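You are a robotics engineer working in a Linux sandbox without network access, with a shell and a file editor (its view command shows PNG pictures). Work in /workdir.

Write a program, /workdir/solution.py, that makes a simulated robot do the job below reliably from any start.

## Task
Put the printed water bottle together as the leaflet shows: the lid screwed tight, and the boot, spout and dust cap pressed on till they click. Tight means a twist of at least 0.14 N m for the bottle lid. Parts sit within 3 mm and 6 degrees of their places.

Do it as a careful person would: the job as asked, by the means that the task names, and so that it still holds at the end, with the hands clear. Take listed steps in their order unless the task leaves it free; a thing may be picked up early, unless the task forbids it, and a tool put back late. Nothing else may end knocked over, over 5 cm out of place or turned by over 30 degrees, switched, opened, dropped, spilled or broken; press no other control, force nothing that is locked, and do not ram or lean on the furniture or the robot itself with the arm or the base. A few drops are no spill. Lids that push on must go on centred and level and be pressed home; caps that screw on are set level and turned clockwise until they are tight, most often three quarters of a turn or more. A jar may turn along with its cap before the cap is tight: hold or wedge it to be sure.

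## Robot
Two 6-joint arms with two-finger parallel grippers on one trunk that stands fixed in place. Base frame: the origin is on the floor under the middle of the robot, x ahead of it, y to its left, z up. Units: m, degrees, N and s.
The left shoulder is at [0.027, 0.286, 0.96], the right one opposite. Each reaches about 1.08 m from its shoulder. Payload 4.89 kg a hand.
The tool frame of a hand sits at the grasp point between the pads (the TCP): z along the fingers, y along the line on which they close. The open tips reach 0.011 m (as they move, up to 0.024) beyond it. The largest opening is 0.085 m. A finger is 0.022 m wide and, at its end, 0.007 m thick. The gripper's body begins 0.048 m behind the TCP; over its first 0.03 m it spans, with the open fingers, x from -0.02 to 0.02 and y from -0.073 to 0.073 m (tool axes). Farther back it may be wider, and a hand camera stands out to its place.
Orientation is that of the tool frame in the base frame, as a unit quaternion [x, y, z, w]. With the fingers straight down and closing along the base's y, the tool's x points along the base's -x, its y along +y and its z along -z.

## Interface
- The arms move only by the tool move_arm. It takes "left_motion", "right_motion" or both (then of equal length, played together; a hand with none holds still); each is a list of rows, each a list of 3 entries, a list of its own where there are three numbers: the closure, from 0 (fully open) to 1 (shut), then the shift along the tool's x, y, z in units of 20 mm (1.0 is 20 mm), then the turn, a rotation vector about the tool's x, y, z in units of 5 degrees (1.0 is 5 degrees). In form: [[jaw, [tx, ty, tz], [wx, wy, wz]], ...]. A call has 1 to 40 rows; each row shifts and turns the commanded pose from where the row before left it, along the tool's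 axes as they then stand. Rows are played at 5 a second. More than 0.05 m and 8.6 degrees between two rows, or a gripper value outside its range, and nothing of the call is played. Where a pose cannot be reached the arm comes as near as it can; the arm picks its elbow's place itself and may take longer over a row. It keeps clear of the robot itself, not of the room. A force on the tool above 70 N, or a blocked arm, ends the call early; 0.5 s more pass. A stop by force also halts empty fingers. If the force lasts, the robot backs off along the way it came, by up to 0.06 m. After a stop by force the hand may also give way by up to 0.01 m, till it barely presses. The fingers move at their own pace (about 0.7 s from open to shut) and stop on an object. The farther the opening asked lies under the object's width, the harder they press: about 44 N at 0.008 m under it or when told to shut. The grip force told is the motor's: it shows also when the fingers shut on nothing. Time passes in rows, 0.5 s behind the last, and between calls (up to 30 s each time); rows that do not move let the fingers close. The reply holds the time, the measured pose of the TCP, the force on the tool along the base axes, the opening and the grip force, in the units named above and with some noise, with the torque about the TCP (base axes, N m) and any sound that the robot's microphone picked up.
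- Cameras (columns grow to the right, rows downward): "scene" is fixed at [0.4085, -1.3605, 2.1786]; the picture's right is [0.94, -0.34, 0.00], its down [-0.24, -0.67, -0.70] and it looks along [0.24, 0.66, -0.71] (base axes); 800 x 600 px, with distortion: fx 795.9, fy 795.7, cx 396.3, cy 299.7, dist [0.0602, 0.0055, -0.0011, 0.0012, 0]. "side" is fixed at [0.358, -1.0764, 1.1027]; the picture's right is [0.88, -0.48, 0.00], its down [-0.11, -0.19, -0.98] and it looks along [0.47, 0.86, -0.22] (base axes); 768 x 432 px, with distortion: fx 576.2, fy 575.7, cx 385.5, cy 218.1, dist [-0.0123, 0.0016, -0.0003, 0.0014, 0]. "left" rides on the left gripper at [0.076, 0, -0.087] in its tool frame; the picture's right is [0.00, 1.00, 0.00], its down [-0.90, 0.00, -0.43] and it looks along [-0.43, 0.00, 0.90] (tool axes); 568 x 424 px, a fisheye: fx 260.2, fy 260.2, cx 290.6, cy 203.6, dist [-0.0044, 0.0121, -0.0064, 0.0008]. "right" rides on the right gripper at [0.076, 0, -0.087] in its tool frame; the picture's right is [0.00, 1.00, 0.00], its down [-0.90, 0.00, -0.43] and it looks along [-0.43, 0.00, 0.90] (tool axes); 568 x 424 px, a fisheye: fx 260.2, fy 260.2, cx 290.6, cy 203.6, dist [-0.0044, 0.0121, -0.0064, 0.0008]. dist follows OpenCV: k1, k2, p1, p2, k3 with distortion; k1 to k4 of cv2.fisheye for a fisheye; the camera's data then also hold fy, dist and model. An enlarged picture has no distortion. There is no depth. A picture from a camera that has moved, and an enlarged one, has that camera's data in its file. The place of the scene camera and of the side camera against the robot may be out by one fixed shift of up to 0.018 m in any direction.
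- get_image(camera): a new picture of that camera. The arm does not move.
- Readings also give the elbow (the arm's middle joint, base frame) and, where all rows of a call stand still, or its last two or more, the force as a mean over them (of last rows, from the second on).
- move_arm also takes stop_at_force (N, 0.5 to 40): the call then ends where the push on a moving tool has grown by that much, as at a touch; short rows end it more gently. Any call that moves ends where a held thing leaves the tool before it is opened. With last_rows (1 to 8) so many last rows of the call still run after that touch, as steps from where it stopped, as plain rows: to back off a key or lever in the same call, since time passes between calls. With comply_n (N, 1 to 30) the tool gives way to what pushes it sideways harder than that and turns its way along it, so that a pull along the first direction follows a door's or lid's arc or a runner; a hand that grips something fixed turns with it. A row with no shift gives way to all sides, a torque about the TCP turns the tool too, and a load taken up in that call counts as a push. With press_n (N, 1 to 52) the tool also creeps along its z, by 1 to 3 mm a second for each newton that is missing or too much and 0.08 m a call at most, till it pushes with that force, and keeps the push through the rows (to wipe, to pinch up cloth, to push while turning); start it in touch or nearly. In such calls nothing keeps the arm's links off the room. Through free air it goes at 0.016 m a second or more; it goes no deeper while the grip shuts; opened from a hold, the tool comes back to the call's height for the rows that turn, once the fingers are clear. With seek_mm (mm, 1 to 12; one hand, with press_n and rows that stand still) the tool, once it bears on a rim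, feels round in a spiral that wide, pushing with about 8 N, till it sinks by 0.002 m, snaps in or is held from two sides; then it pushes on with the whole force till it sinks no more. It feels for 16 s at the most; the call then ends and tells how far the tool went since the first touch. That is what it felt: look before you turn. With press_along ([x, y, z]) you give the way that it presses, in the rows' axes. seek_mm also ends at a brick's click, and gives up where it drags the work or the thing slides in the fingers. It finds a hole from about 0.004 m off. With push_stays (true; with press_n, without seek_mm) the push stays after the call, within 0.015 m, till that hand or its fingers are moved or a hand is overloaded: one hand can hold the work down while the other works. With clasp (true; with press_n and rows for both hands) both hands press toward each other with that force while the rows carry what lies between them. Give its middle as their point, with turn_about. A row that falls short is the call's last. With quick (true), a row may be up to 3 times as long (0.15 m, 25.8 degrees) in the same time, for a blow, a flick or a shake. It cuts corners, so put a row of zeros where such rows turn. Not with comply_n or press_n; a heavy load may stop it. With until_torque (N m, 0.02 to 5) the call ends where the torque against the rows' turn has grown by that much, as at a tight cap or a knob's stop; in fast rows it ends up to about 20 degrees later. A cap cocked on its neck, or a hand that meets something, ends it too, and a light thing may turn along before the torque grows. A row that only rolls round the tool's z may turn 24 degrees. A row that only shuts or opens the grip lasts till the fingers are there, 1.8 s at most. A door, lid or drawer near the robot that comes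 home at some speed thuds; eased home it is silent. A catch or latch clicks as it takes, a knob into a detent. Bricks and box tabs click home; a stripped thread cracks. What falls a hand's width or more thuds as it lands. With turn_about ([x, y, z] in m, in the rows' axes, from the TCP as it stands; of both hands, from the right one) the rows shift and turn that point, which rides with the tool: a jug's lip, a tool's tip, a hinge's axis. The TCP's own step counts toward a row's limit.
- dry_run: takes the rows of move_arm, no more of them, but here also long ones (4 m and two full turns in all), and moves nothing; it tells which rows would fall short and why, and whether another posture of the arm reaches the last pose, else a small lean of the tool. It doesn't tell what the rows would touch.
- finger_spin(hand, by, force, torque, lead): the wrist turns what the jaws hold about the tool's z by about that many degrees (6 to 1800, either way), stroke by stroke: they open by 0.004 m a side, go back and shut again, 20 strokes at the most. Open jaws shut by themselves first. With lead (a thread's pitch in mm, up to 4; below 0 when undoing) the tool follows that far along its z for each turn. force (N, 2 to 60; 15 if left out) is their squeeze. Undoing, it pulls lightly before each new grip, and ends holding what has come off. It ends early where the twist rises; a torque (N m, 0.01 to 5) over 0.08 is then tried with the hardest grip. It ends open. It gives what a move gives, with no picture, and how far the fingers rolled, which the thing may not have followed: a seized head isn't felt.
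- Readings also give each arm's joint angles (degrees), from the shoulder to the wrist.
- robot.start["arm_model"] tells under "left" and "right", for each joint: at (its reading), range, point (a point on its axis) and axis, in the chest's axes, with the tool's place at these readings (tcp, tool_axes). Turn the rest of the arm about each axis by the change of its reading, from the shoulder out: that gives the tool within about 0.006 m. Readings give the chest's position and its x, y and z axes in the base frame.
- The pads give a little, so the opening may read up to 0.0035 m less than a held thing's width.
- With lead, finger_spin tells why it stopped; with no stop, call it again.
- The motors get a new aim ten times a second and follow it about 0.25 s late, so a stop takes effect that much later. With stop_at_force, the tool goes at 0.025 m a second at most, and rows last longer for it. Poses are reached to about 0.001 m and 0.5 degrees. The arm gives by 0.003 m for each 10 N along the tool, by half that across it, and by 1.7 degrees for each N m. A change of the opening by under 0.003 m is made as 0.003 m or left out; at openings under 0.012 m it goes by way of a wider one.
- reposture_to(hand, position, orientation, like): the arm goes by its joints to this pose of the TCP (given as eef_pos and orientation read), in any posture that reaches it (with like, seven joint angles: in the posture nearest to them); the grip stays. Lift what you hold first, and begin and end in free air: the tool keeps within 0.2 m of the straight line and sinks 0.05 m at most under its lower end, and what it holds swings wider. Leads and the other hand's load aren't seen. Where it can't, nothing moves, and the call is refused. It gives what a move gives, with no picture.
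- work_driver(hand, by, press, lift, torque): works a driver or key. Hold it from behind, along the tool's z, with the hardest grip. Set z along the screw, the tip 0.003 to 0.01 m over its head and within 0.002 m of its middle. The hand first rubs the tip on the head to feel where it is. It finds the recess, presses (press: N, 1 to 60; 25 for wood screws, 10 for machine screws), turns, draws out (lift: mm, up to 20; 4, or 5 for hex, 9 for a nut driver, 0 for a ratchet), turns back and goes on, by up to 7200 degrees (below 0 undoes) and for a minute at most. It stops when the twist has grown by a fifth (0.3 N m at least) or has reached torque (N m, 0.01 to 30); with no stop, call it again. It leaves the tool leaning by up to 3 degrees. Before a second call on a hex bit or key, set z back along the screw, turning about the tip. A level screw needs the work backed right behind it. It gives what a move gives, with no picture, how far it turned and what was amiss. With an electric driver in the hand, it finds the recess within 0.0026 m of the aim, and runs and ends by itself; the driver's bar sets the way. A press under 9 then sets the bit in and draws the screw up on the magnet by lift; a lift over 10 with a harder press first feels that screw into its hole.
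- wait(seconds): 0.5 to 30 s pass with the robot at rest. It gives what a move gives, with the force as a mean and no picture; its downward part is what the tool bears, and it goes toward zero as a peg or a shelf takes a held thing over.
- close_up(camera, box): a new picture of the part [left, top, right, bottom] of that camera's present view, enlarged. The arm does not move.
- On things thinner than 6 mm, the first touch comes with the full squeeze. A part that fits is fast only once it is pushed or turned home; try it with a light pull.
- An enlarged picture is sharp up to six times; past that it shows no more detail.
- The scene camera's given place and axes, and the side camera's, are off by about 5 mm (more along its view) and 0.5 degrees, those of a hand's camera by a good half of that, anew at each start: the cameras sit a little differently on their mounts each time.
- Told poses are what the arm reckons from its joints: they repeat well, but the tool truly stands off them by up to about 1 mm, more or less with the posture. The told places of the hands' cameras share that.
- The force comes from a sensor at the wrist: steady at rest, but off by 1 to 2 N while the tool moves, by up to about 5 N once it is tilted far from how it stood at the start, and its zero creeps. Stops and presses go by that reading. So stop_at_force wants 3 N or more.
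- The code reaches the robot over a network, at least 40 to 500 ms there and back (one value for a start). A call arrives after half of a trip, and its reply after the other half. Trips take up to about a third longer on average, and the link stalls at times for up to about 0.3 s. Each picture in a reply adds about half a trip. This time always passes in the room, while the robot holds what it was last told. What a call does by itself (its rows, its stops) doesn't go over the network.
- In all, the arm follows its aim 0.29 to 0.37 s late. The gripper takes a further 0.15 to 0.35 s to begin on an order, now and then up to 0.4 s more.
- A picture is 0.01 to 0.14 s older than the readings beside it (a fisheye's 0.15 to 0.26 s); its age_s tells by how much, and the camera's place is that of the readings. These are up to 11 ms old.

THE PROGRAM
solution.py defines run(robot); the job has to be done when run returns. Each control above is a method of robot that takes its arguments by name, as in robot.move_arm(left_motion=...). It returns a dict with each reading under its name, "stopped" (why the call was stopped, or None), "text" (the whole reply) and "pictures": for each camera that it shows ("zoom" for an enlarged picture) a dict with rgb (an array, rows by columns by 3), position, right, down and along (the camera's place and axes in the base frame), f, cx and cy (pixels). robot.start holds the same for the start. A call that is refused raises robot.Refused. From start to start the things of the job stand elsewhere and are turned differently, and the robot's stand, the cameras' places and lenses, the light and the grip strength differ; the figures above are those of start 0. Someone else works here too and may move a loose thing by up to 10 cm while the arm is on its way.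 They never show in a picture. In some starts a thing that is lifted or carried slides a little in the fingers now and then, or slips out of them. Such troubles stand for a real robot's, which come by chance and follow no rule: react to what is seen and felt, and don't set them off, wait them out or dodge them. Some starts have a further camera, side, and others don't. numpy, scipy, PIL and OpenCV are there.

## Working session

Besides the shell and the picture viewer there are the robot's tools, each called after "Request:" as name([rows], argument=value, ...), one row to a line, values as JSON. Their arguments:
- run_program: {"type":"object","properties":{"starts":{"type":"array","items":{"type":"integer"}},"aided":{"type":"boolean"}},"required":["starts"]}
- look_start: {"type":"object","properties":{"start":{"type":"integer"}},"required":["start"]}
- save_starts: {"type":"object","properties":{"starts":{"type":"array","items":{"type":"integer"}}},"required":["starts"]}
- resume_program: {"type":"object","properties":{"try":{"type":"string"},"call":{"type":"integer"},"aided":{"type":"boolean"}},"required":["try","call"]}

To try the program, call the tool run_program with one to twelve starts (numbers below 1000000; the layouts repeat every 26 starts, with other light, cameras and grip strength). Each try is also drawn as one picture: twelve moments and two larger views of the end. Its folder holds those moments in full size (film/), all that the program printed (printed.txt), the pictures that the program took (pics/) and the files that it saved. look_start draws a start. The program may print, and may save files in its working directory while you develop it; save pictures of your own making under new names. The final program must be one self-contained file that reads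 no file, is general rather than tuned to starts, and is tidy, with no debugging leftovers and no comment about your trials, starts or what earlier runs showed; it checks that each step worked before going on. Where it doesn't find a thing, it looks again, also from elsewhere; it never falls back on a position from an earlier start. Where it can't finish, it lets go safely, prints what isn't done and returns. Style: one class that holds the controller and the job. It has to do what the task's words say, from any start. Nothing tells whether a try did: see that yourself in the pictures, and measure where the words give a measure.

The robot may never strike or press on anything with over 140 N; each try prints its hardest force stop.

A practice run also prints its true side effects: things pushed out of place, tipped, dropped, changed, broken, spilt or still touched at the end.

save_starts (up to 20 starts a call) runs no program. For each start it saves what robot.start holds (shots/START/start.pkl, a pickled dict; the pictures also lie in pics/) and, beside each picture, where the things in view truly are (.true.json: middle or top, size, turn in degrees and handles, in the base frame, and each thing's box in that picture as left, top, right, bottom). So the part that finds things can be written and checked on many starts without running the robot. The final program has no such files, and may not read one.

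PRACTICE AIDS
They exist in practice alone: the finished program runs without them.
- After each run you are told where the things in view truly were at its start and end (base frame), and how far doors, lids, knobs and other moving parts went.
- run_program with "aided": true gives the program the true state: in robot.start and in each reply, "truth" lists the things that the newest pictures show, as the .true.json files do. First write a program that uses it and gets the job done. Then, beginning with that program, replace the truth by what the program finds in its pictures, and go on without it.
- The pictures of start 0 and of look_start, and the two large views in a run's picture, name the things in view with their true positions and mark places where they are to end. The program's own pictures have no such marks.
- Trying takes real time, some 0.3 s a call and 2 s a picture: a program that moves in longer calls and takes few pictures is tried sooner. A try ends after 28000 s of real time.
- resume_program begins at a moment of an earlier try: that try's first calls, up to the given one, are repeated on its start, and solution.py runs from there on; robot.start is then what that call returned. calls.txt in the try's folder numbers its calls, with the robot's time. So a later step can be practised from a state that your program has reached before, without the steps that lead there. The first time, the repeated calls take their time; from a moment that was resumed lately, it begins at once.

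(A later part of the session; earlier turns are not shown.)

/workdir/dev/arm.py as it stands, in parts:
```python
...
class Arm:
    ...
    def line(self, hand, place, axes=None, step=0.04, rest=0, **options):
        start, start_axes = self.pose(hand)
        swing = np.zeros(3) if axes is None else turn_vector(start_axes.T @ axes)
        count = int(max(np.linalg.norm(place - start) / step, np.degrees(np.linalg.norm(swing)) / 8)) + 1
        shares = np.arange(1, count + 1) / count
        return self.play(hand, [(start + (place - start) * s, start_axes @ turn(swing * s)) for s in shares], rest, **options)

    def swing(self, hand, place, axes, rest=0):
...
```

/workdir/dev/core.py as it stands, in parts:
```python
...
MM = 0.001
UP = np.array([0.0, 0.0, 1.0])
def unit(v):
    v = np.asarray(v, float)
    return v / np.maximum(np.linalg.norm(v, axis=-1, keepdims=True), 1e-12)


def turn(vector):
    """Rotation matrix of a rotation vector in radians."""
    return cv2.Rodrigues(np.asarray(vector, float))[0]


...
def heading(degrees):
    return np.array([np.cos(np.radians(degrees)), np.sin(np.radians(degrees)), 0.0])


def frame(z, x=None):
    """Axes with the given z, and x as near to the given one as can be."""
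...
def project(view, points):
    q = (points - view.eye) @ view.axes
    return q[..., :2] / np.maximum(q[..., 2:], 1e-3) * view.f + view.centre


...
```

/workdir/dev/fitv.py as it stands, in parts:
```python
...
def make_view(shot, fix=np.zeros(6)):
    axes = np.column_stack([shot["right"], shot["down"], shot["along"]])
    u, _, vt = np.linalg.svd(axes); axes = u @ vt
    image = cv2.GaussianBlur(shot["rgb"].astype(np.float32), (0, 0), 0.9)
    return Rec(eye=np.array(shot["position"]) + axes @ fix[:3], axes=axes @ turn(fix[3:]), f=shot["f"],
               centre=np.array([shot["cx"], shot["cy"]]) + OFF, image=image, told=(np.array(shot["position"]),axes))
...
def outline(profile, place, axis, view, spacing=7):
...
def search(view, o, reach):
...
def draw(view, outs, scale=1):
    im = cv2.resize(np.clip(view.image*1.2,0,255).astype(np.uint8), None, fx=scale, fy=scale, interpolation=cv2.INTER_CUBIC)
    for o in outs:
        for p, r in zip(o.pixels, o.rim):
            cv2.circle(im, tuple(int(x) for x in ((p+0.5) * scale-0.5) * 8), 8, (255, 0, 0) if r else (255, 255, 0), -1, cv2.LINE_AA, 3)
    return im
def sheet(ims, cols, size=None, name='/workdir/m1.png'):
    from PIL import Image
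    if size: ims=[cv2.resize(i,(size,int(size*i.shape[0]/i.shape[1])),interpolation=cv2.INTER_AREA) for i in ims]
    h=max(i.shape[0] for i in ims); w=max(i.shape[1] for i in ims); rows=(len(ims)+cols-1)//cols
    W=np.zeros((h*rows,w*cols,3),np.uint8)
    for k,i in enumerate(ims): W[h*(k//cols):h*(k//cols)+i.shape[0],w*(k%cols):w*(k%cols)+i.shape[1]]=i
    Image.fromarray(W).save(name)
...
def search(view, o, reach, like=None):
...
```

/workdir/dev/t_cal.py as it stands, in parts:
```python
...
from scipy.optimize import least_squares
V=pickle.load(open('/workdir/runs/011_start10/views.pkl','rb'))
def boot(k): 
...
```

View /workdir/m1.png

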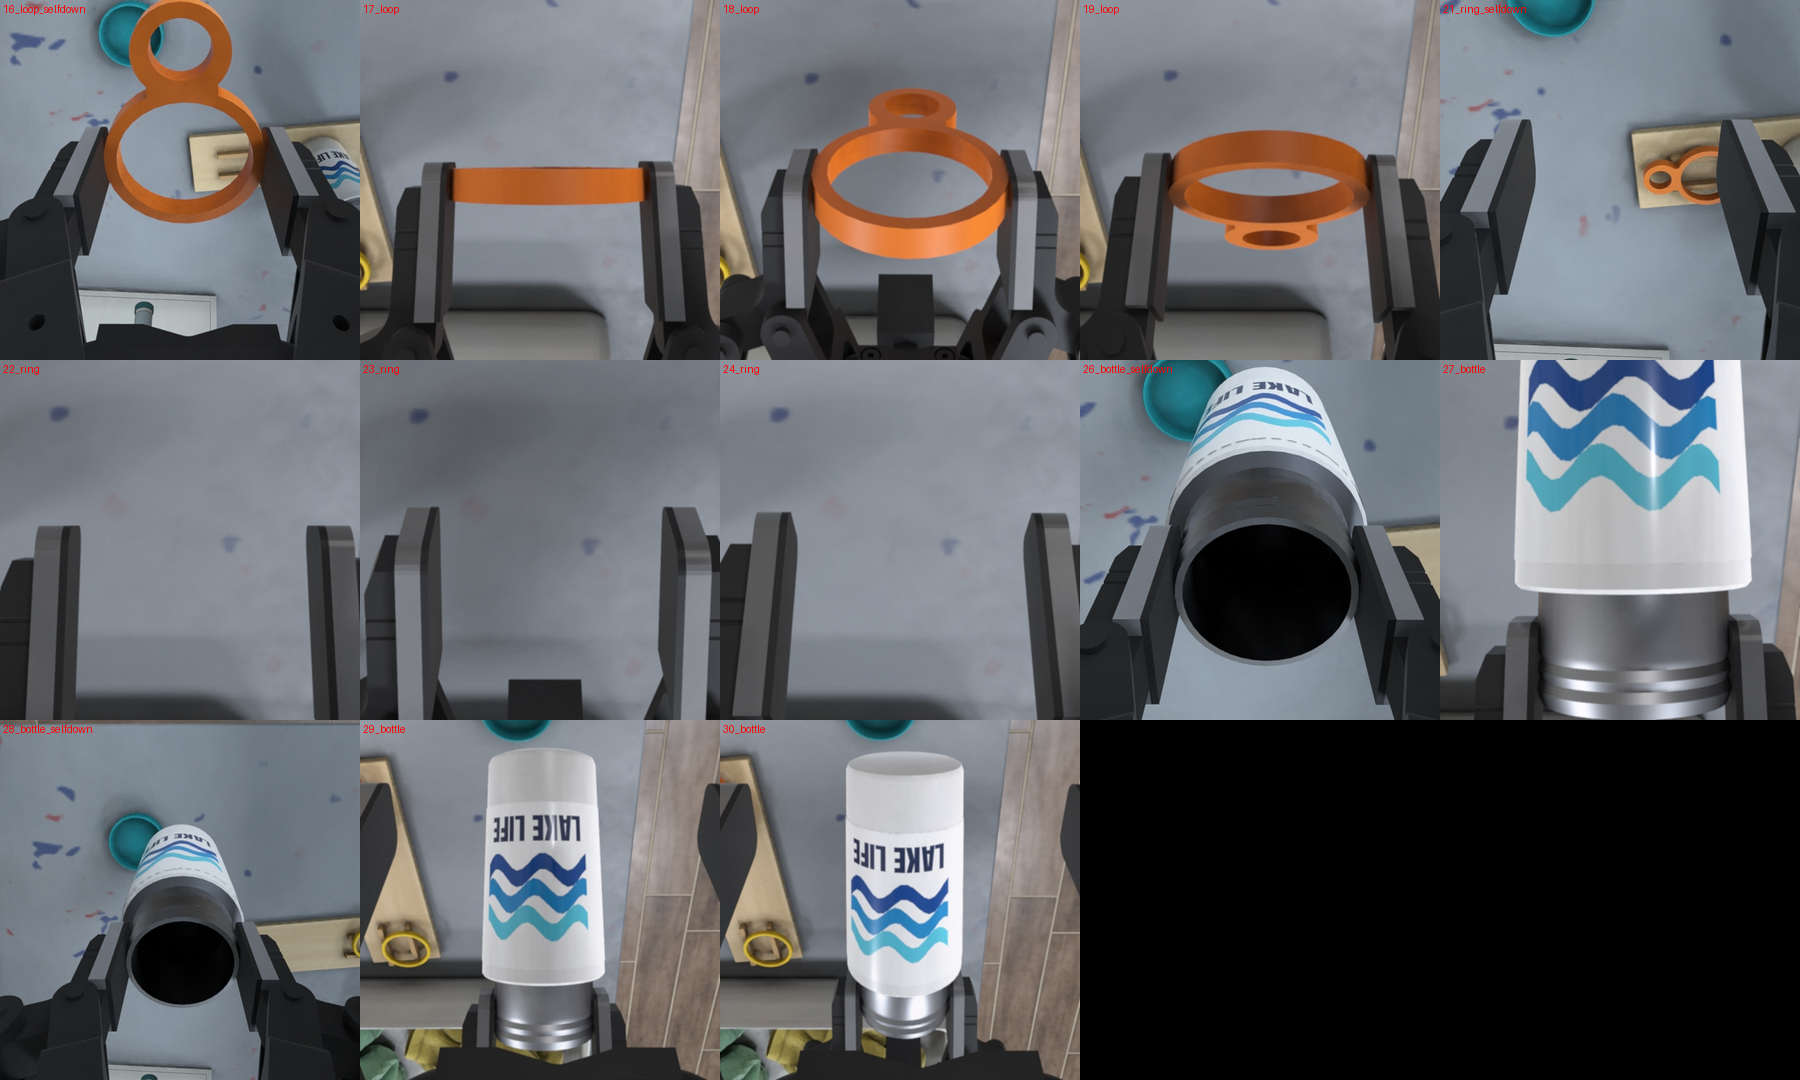

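```bash
cd /workdir; cat > dev/cal.py <<'E'
import numpy as np; np.set_printoptions(suppress=True,linewidth=200,precision=2)
import pickle,sys,os; sys.path.insert(0,'/workdir/dev')
from fitv import *
from scipy.optimize import least_squares
BOOT=np.array([(0,0),(29.7,0),(31.3,1.6),(31.3,19.4),(30.8,20),(29.5,20),(28.7,18.5),(28.7,3),(0,3)])*MM
def calib(S,P,prof=BOOT):
    fix=np.zeros(6)
    for it,reach in enumerate([80,80,40,25,12,6,4]):
        C=[]
        for s in S:
            v=make_view(s['shot'],fix); o=outline(prof,P,UP,v); off,w=search(v,o,reach,'teal'); C.append((v,o,off,w*o.rim))
        def res(x):
            out=[]
            for v,o,off,w in C:
                u=Rec(eye=v.told[0]+v.told[1]@(x[:3]*MM),axes=v.told[1]@turn(np.radians(x[3:6])),f=v.f,centre=v.centre)
                out.append((((project(u,o.world-P+x[6:9]*MM)-o.pixels)*o.normals).sum(1)-off)*w)
            return np.concatenate(out+[x[:3]/3,x[3:6]/.3])
        r=least_squares(res,np.r_[fix[:3]/MM,np.degrees(fix[3:]),P/MM],loss='soft_l1',f_scale=max(.5,reach/8))
        fix=np.r_[r.x[:3]*MM,np.radians(r.x[3:6])]; P=r.x[6:9]*MM
    print(r.x,np.median(np.abs(r.fun[r.fun!=0])))
    return fix,P
def load(run):
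    V=pickle.load(open(f'/workdir/runs/{run}/views.pkl','rb')); f=f'/workdir/tmp/{run}.fix'
    if not os.path.exists(f):
        pickle.dump({h:calib([v for v in V if v['tag']=='calib' and v['hand']==h],np.array([.7,0,.74])) for h in ('left','right')},open(f,'wb'))
    F=pickle.load(open(f,'rb'))
    for v in V:
        v['view']=make_view(v['shot'],F[v['hand']][0]); v['shift']=np.array([.7,0,.74])-F[v['hand']][1]
        v['view'].eye=v['view'].eye+v['shift']
        o='left' if v['hand']=='right' else 'right'; v['oshift']=np.array([.7,0,.74])-F[o][1]
    return V
E
cat > dev/t_rect.py <<'E'
from cal import *
ims=[]
for run,i,z0 in [('011_start10',19,25),('011_start10',25,31),('011_start10',31,32),('012_start7',17,41),('013_start5',27,48),('013_start5',17,40)]:
    V=load(run); v=V[i]; o='left' if v['hand']=='right' else 'right'; p,R=v['other'][o]; p=p+v['oshift']
    s=10; r=(np.arange(640)-320)/s; z=z0-np.arange(500)/s
    ex=unit(np.cross(R[:,2],v['view'].eye-p))
    W=p+r[None,:,None]*MM*ex+z[:,None,None]*MM*R[:,2]
    uv=project(v['view'],W).astype(np.float32); im=cv2.remap(v['shot']['rgb'],uv[...,0],uv[...,1],cv2.INTER_CUBIC)[::-1].copy()
    im=np.clip(im*1.3,0,255).astype(np.uint8); g=im.copy()
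    for k in range(-30,31,5): cv2.line(g,(320+k*s,0),(320+k*s,500),(255,255,255) if k else (255,0,0),1); cv2.putText(im,str(k),(320+k*s,12),0,.4,(255,0,0),1)
    for k in range(0,50,5): cv2.line(g,(0,499-k*s),(640,499-k*s),(255,255,255),1); cv2.putText(im,str(k),(0,497-k*s),0,.4,(255,0,0),1)
    ims.append(cv2.addWeighted(im,.7,g,.3,0))
sheet(ims,3)
E
cd dev; python3 t_rect.py
```

```text
[ -2.26  -0.38  -0.01  -0.1    0.34   0.34 701.45   0.63 740.18] 0.6095716803415197
[  2.03   0.28   0.97   0.1   -0.13   0.02 699.85   1.02 741.05] 0.5770332144267545
[ -0.73   2.93  -5.2   -0.15   0.31   0.17 699.6    1.09 740.46] 0.6613145022249923
[  0.19   0.02   1.53  -0.33   0.44   0.05 699.63   1.21 740.43] 0.5337440876474595
[ -1.61   5.24   2.98  -0.39   0.09  -0.38 699.29   0.18 740.4 ] 0.6223904073852985
[ -3.21  -2.12  -0.81  -0.05   0.2   -0.46 699.78   0.64 740.51] 0.7425484530368285
```

View /workdir/m1.png

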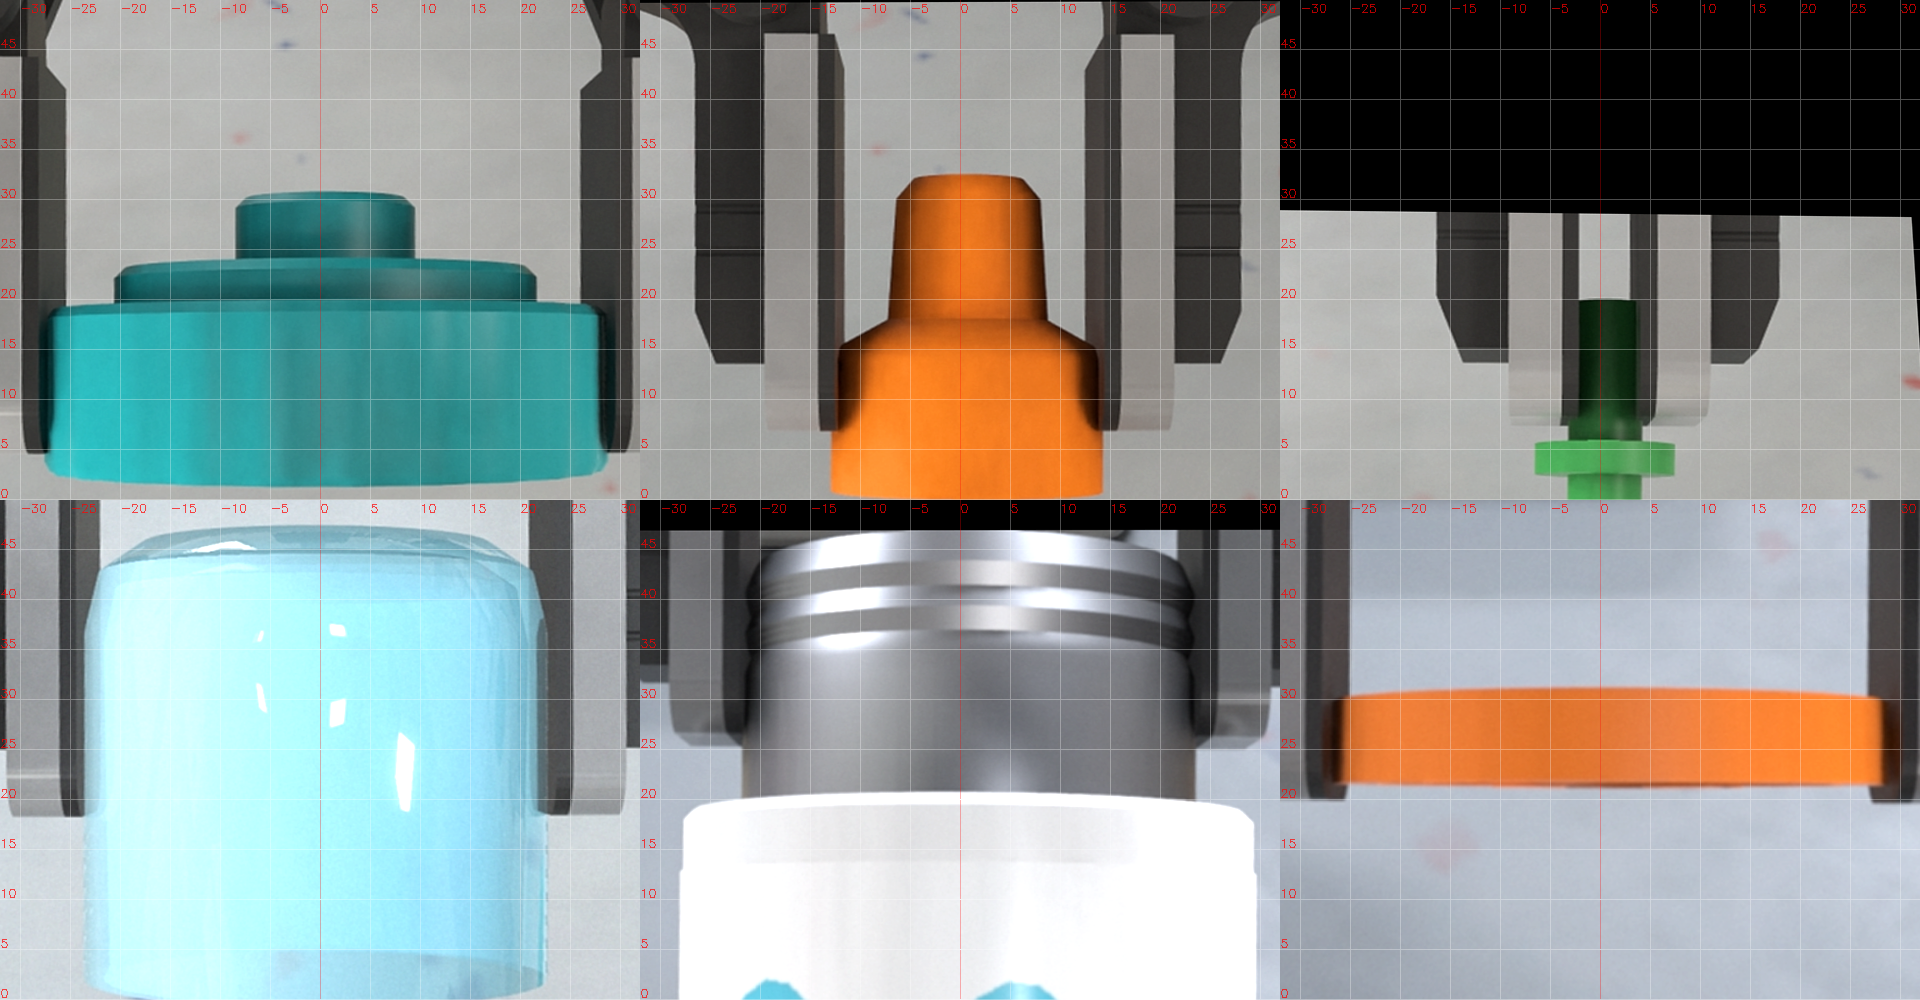

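```bash
cd /workdir/dev; cat > t_prof.py <<'E'
from cal import *
PR=dict(
 lid=[(24.5,0),(26.5,0),(27.5,.8),(27.5,15.8),(26.5,16.6),(21,16.6),(21,19.4),(20,20.4),(9,20.4),(9,26),(8,27),(5.5,27),(4.3,25.8),(4.3,14),(23,14),(23,1.5),(24.5,0)],
 spout=[(10.3,0),(13.3,0),(13.3,14),(7.9,17),(7.1,29),(5.6,31),(1.8,31),(1.8,24),(9.3,12),(9.3,1),(10.3,0)],
 straw=[(2.5,0),(3.6,0),(3.6,118),(7,118),(7,121),(3.6,121),(3.6,135),(2.5,135),(2.5,0)],
 cap=[(0,0),(23.8,0),(23.8,36),(22.3,41),(16,43),(0,43)],
 loop=[(23.2,0),(27.5,0),(27.5,8),(23.2,8),(23.2,0)],
 ring=[(24,0),(26,0),(27,1),(27,4),(26,5),(24,5),(23.2,4),(23.2,1),(24,0)],
 bottle=[(0,0),(26,0),(28,2),(28.2,97.5),(27,99),(22.3,99),(22.3,123),(21.5,124),(20,124),(20,10),(0,10)],
 boot=BOOT/MM)
def groups(name):
    """list of (views, base frames, initial local pose)"""
    G=[]
    def held(run,idx,z,holder):
        V=load(run); vs=[]
        for i in idx:
            v=V[i]; p,R=v['other'][holder]; vs.append((v['view'],p+(v['shift'] if v['hand']==holder else v['oshift']),R@np.diag([1,-1,-1]),0.15 if v['hand']==holder else 0.8))
        G.append((vs,np.array([0,0,-z*MM])))
    def table(run,sel,P,sig=0.15):
        G.append(([(v['view'],np.array(P),np.eye(3),sig) for v in load(run) if sel(v)],np.zeros(3)))
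    if name=='lid': held('011_start10',range(18,24),22.3,'right')
    if name=='spout': held('011_start10',range(24,30),30.5,'right')
    if name=='straw': held('011_start10',range(30,36),147,'right')
    if name=='cap': held('012_start7',range(16,20),39,'right')
    if name=='loop': held('013_start5',range(16,20),18.3,'left')
    if name=='ring': table('013_start5',lambda v:v['tag']=='sealing ring_pre',[.837,.298,.756])
    if name=='bottle': held('013_start5',range(26,31),129,'left')
    if name=='boot':
        for run in ('011_start10','013_start5'):
            for h in ('left','right'): table(run,lambda v:v['tag']=='calib' and v['hand']==h,[.7,0,.74])
    return G
name=sys.argv[1]; like=dict(lid='teal',boot='teal',spout='orange',loop='orange',straw='green',ring='yellow').get(name)
pr0=np.array(PR[name],float); pr=pr0.copy(); G=groups(name); closed=np.allclose(pr0[0],pr0[-1])
X=[np.r_[g[1]/MM,0,0,np.zeros(3*len(g[0]))] for g in G]
def pose(x,k,p,R): return p+R@(x[:3]*MM)+x[5+3*k:8+3*k]*MM, R@turn(np.radians([x[3],x[4],0]))@UP
for it,reach in enumerate([40,30,20,14,10,8,8,8,6,5,4,4]):
    C=[]
    for gi,(g,x) in enumerate(zip(G,X)):
        for k,(v,p,R,sg) in enumerate(g[0]):
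            P,ax=pose(x,k,p,R); o=outline(pr*MM,P,ax,v,6); off,w=search(v,o,reach,like)
            if it<4: w=w*(o.rim|((name=='bottle')&(o.where==8)))
            C.append((gi,k,v,p,R,o,off,w,frame(ax)[:,0]))
    n=pr.size; free=it>=3
    def unpack(y):
        q=y[:n].reshape(-1,2).copy(); 
        if closed: q[-1]=q[0]
        return q,np.split(y[n:],np.cumsum([len(x) for x in X])[:-1])
    def res(y):
        q,XX=unpack(y); out=[]
        for gi,k,v,p,R,o,off,w,x0 in C:
            P,ax=pose(XX[gi],k,p,R); rz=np.column_stack([np.interp(o.where,np.arange(len(q)),c) for c in q.T])*MM
            W=P+np.column_stack([rz[:,0]*np.cos(o.phi),rz[:,0]*np.sin(o.phi),rz[:,1]])@frame(ax,x0).T
            r=(((project(v,W)-o.pixels)*o.normals).sum(1)-off); c=max(1,reach/5); out.append(w*r/np.sqrt(1+(r/c)**2))
        for g,x in zip(G,XX):
            out.append(x[5:]/np.repeat([a[3] for a in g[0]],3)*2); out.append(x[3:5]*(.3 if name not in('boot','ring') else 30))
        d=(y[:n]-pr0.ravel()).reshape(-1,2); out.append(d.ravel()*(1.5 if free else 100)); out.append(d[:2,1]*100); out.append((d[:,0]*(pr0[:,0]==0))*100)
        same=np.abs(np.diff(pr0,axis=0))<1e-9; out.append((np.diff(d,axis=0)*same).ravel()*50)
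        return np.concatenate(out)
    r=least_squares(res,np.r_[pr.ravel(),np.concatenate(X)],max_nfev=8); pr,X=unpack(r.x)
print(name,[tuple(float(a) for a in np.round(p,2)) for p in pr]); print([x[:5] for x in X], np.median(np.abs(r.fun[r.fun!=0])))
pickle.dump([draw(c[2],[c[5]]) for c in C],open(f'/workdir/tmp/{name}.ims','wb'))
E
for n in lid spout straw cap loop ring bottle boot; do python3 t_prof.py $n; done; python3 - <<'E'
from cal import *
L=lambda n:pickle.load(open(f'/workdir/tmp/{n}.ims','rb'))
sheet([L('lid')[0],L('lid')[5],L('lid')[3],L('spout')[0],L('spout')[3],L('cap')[0],L('cap')[1],L('bottle')[0],L('bottle')[3],L('ring')[0],L('loop')[0],L('boot')[1]],4,470)
E
```

```text
lid [(24.01, -0.0), (25.27, 0.0), (27.34, 0.22), (27.38, 15.22), (26.47, 16.21), (20.97, 16.21), (20.98, 19.2), (19.96, 20.17), (8.97, 20.17), (8.97, 26.2), (7.96, 27.18), (5.47, 27.2), (4.39, 26.21), (4.39, 13.15), (23.1, 13.15), (23.1, 0.84), (24.01, -0.0)]
[array([  0.1 ,  -0.06, -22.77,   0.19,   0.2 ])] 0.19823935874317683
spout [(10.18, -0.0), (13.45, 0.0), (13.41, 13.24), (8.01, 17.13), (7.2, 29.09), (5.49, 31.15), (1.95, 31.16), (1.95, 24.0), (9.5, 12.0), (9.5, 1.01), (10.18, -0.0)]
[array([ -0.09,  -0.05, -30.68,  -0.21,   0.09])] 0.1366706839050768
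straw [(2.5, 0.0), (3.66, 0.0), (3.66, 117.93), (6.95, 117.92), (6.94, 120.98), (3.03, 120.98), (3.02, 135.1), (2.57, 135.09), (2.5, 0.0)]
[array([   0.73,   -0.74, -148.05,   -0.28,   -0.35])] 0.23216646720530842
cap [(0.0, 0.0), (22.99, 0.0), (23.01, 34.65), (21.68, 40.55), (17.14, 43.59), (0.0, 43.59)]
[array([  0.84,  -0.07, -38.91,  -0.07,  -0.61])] 0.34483749076435377
loop [(23.31, -0.0), (27.58, 0.0), (27.6, 8.07), (23.28, 8.06), (23.31, -0.0)]
[array([  0.68,   0.32, -18.69,  -0.11,  -0.18])] 0.18538875209665004
ring [(24.0, 0.0), (26.0, 0.0), (27.04, 0.62), (27.04, 3.97), (26.34, 5.4), (23.58, 5.41), (23.09, 3.95), (23.09, 0.64), (24.0, 0.0)]
[array([ 0.39, -0.62, -0.16, -0.01, -0.  ])] 0.18951209129807972
bottle [(0.0, -0.0), (26.1, -0.0), (28.16, 3.66), (28.56, 97.99), (27.1, 99.71), (21.32, 99.71), (21.32, 123.76), (21.31, 123.74), (19.56, 123.74), (19.56, 10.0), (0.0, 10.0)]
[array([  -0.95,    0.13, -129.78,   -0.02,    0.41])] 0.22483295810500417
boot [(0.0, -0.0), (29.86, -0.0), (31.44, 2.21), (31.44, 18.72), (30.82, 19.78), (29.42, 19.79), (28.3, 17.49), (28.33, 3.81), (0.0, 3.81)]
[array([ 0.01,  0.03,  0.12, -0.04,  0.05]), array([-0.02,  0.03,  0.12, -0.1 , -0.07]), array([-0.02,  0.01,  0.12, -0.08, -0.05]), array([-0.08, -0.05,  0.34, -0.04, -0.11])] 0.16862286309270672
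```

View /workdir/m1.png

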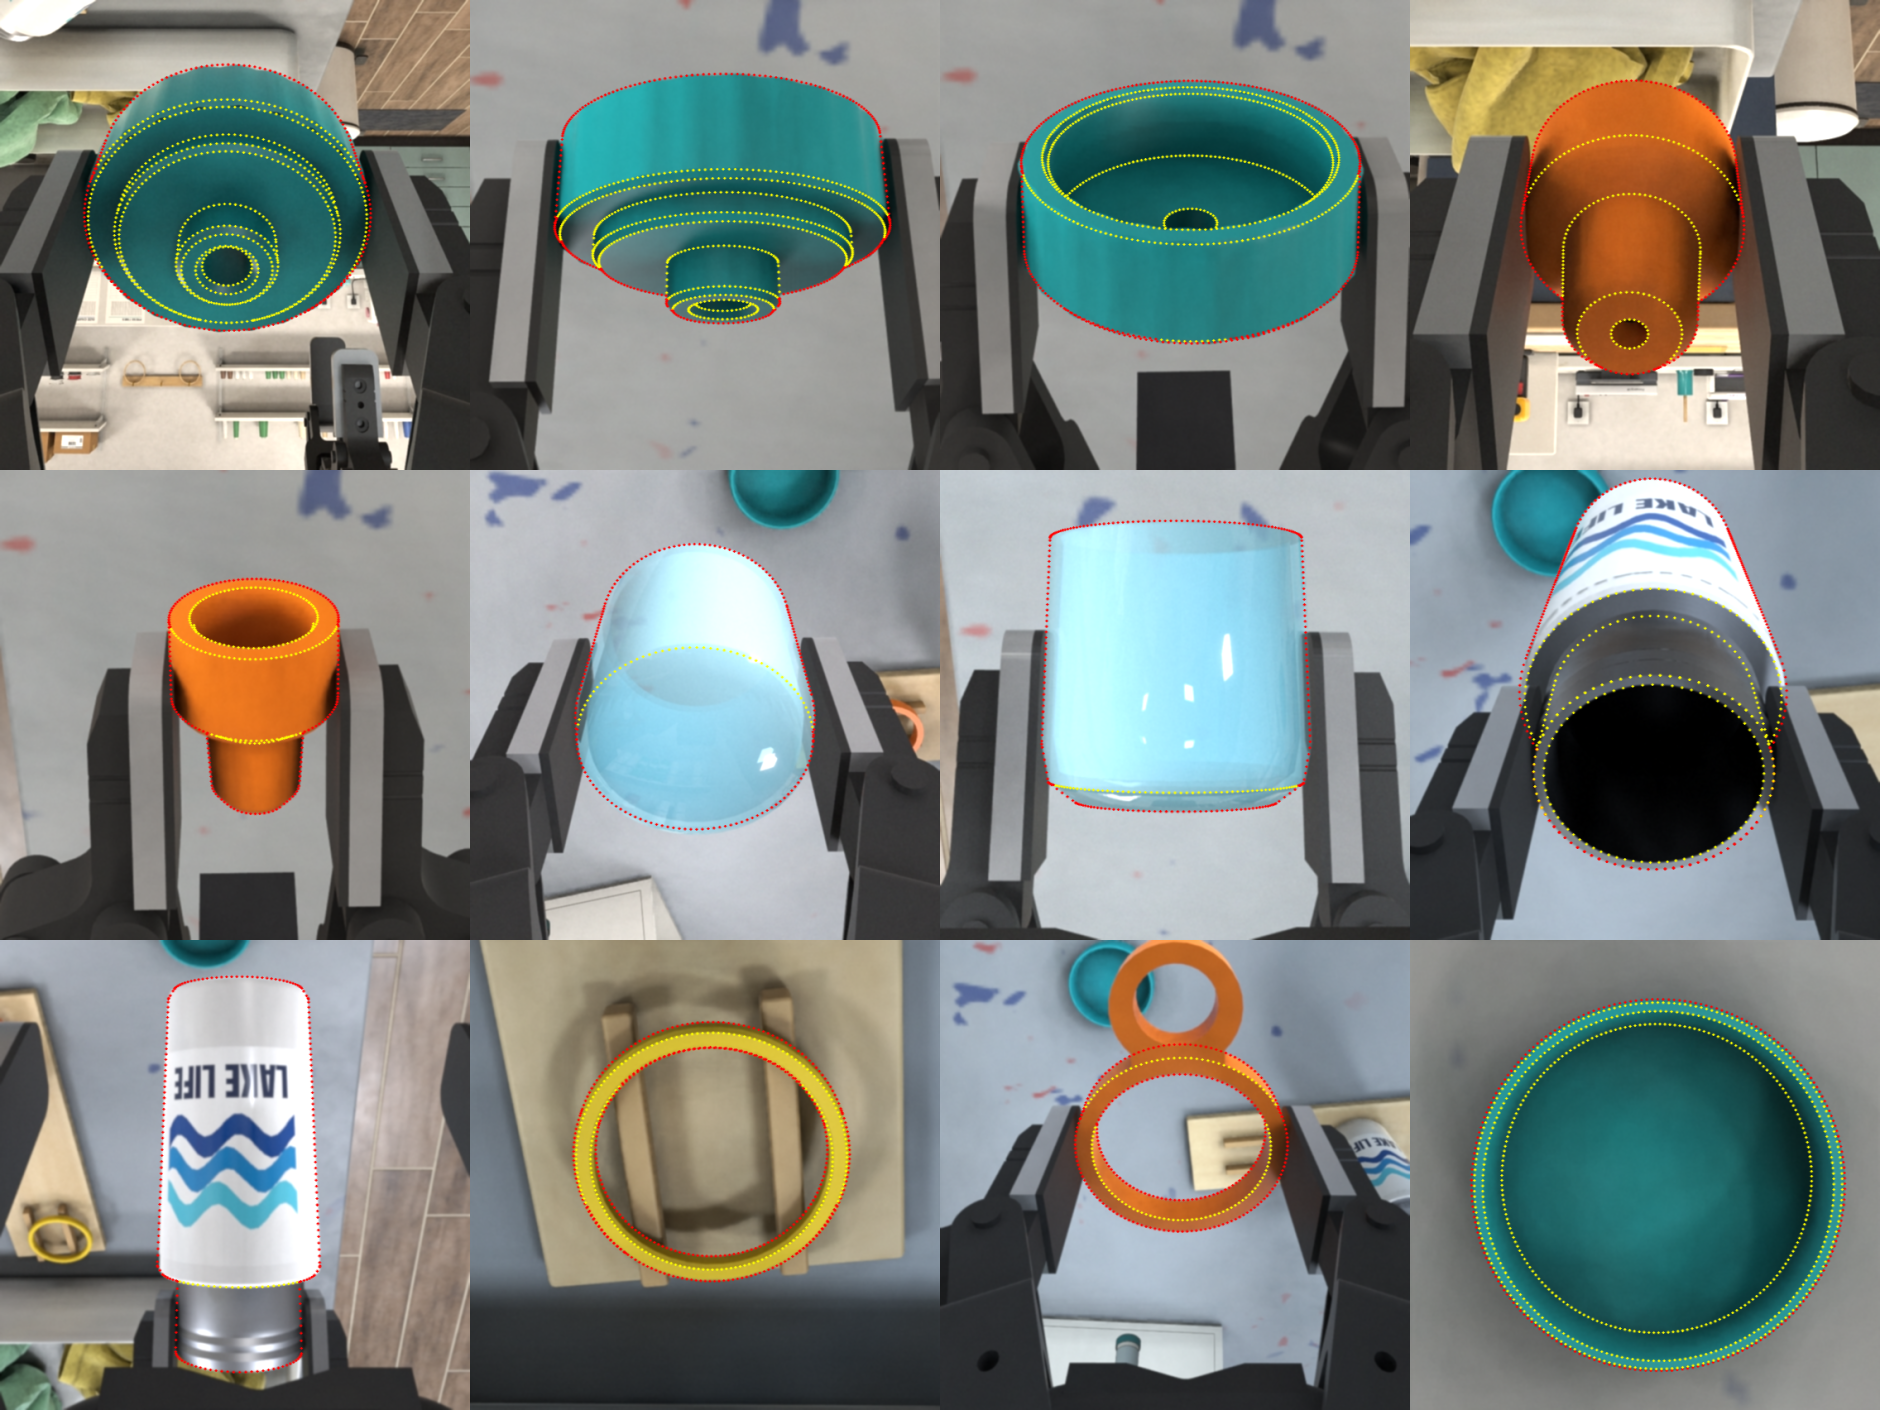

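```bash
cd /workdir
cat > solution.py <<'E'
import sys,os,time,pickle
sys.path.insert(0,'/workdir/dev')
from arm import *
def down(yaw,t=0): return frame(-UP,heading(yaw))@turn([0,-np.radians(t),0])
def run(robot):
    a=Arm(robot); out=[]
    a.swing('left',np.array([0.55,0.45,1.05]),down(180))
    for h,ys in (('right',(-0.14,-0.38,-0.62)),('left',(0.1,0.34))):
        for y in ys:
            a.swing(h,np.array([0.8,y,1.04]),down(180),rest=1)
            r=robot.close_up(camera=h,box=[150,0,430,270])
            out.append(dict(shot=r['pictures']['zoom'],hand=h,pose=a.pose(h),width=a.state[h+'_width'],truth=r['truth']))
    pickle.dump(out,open('views.pkl','wb'))
E
```

```text
(no output)
```

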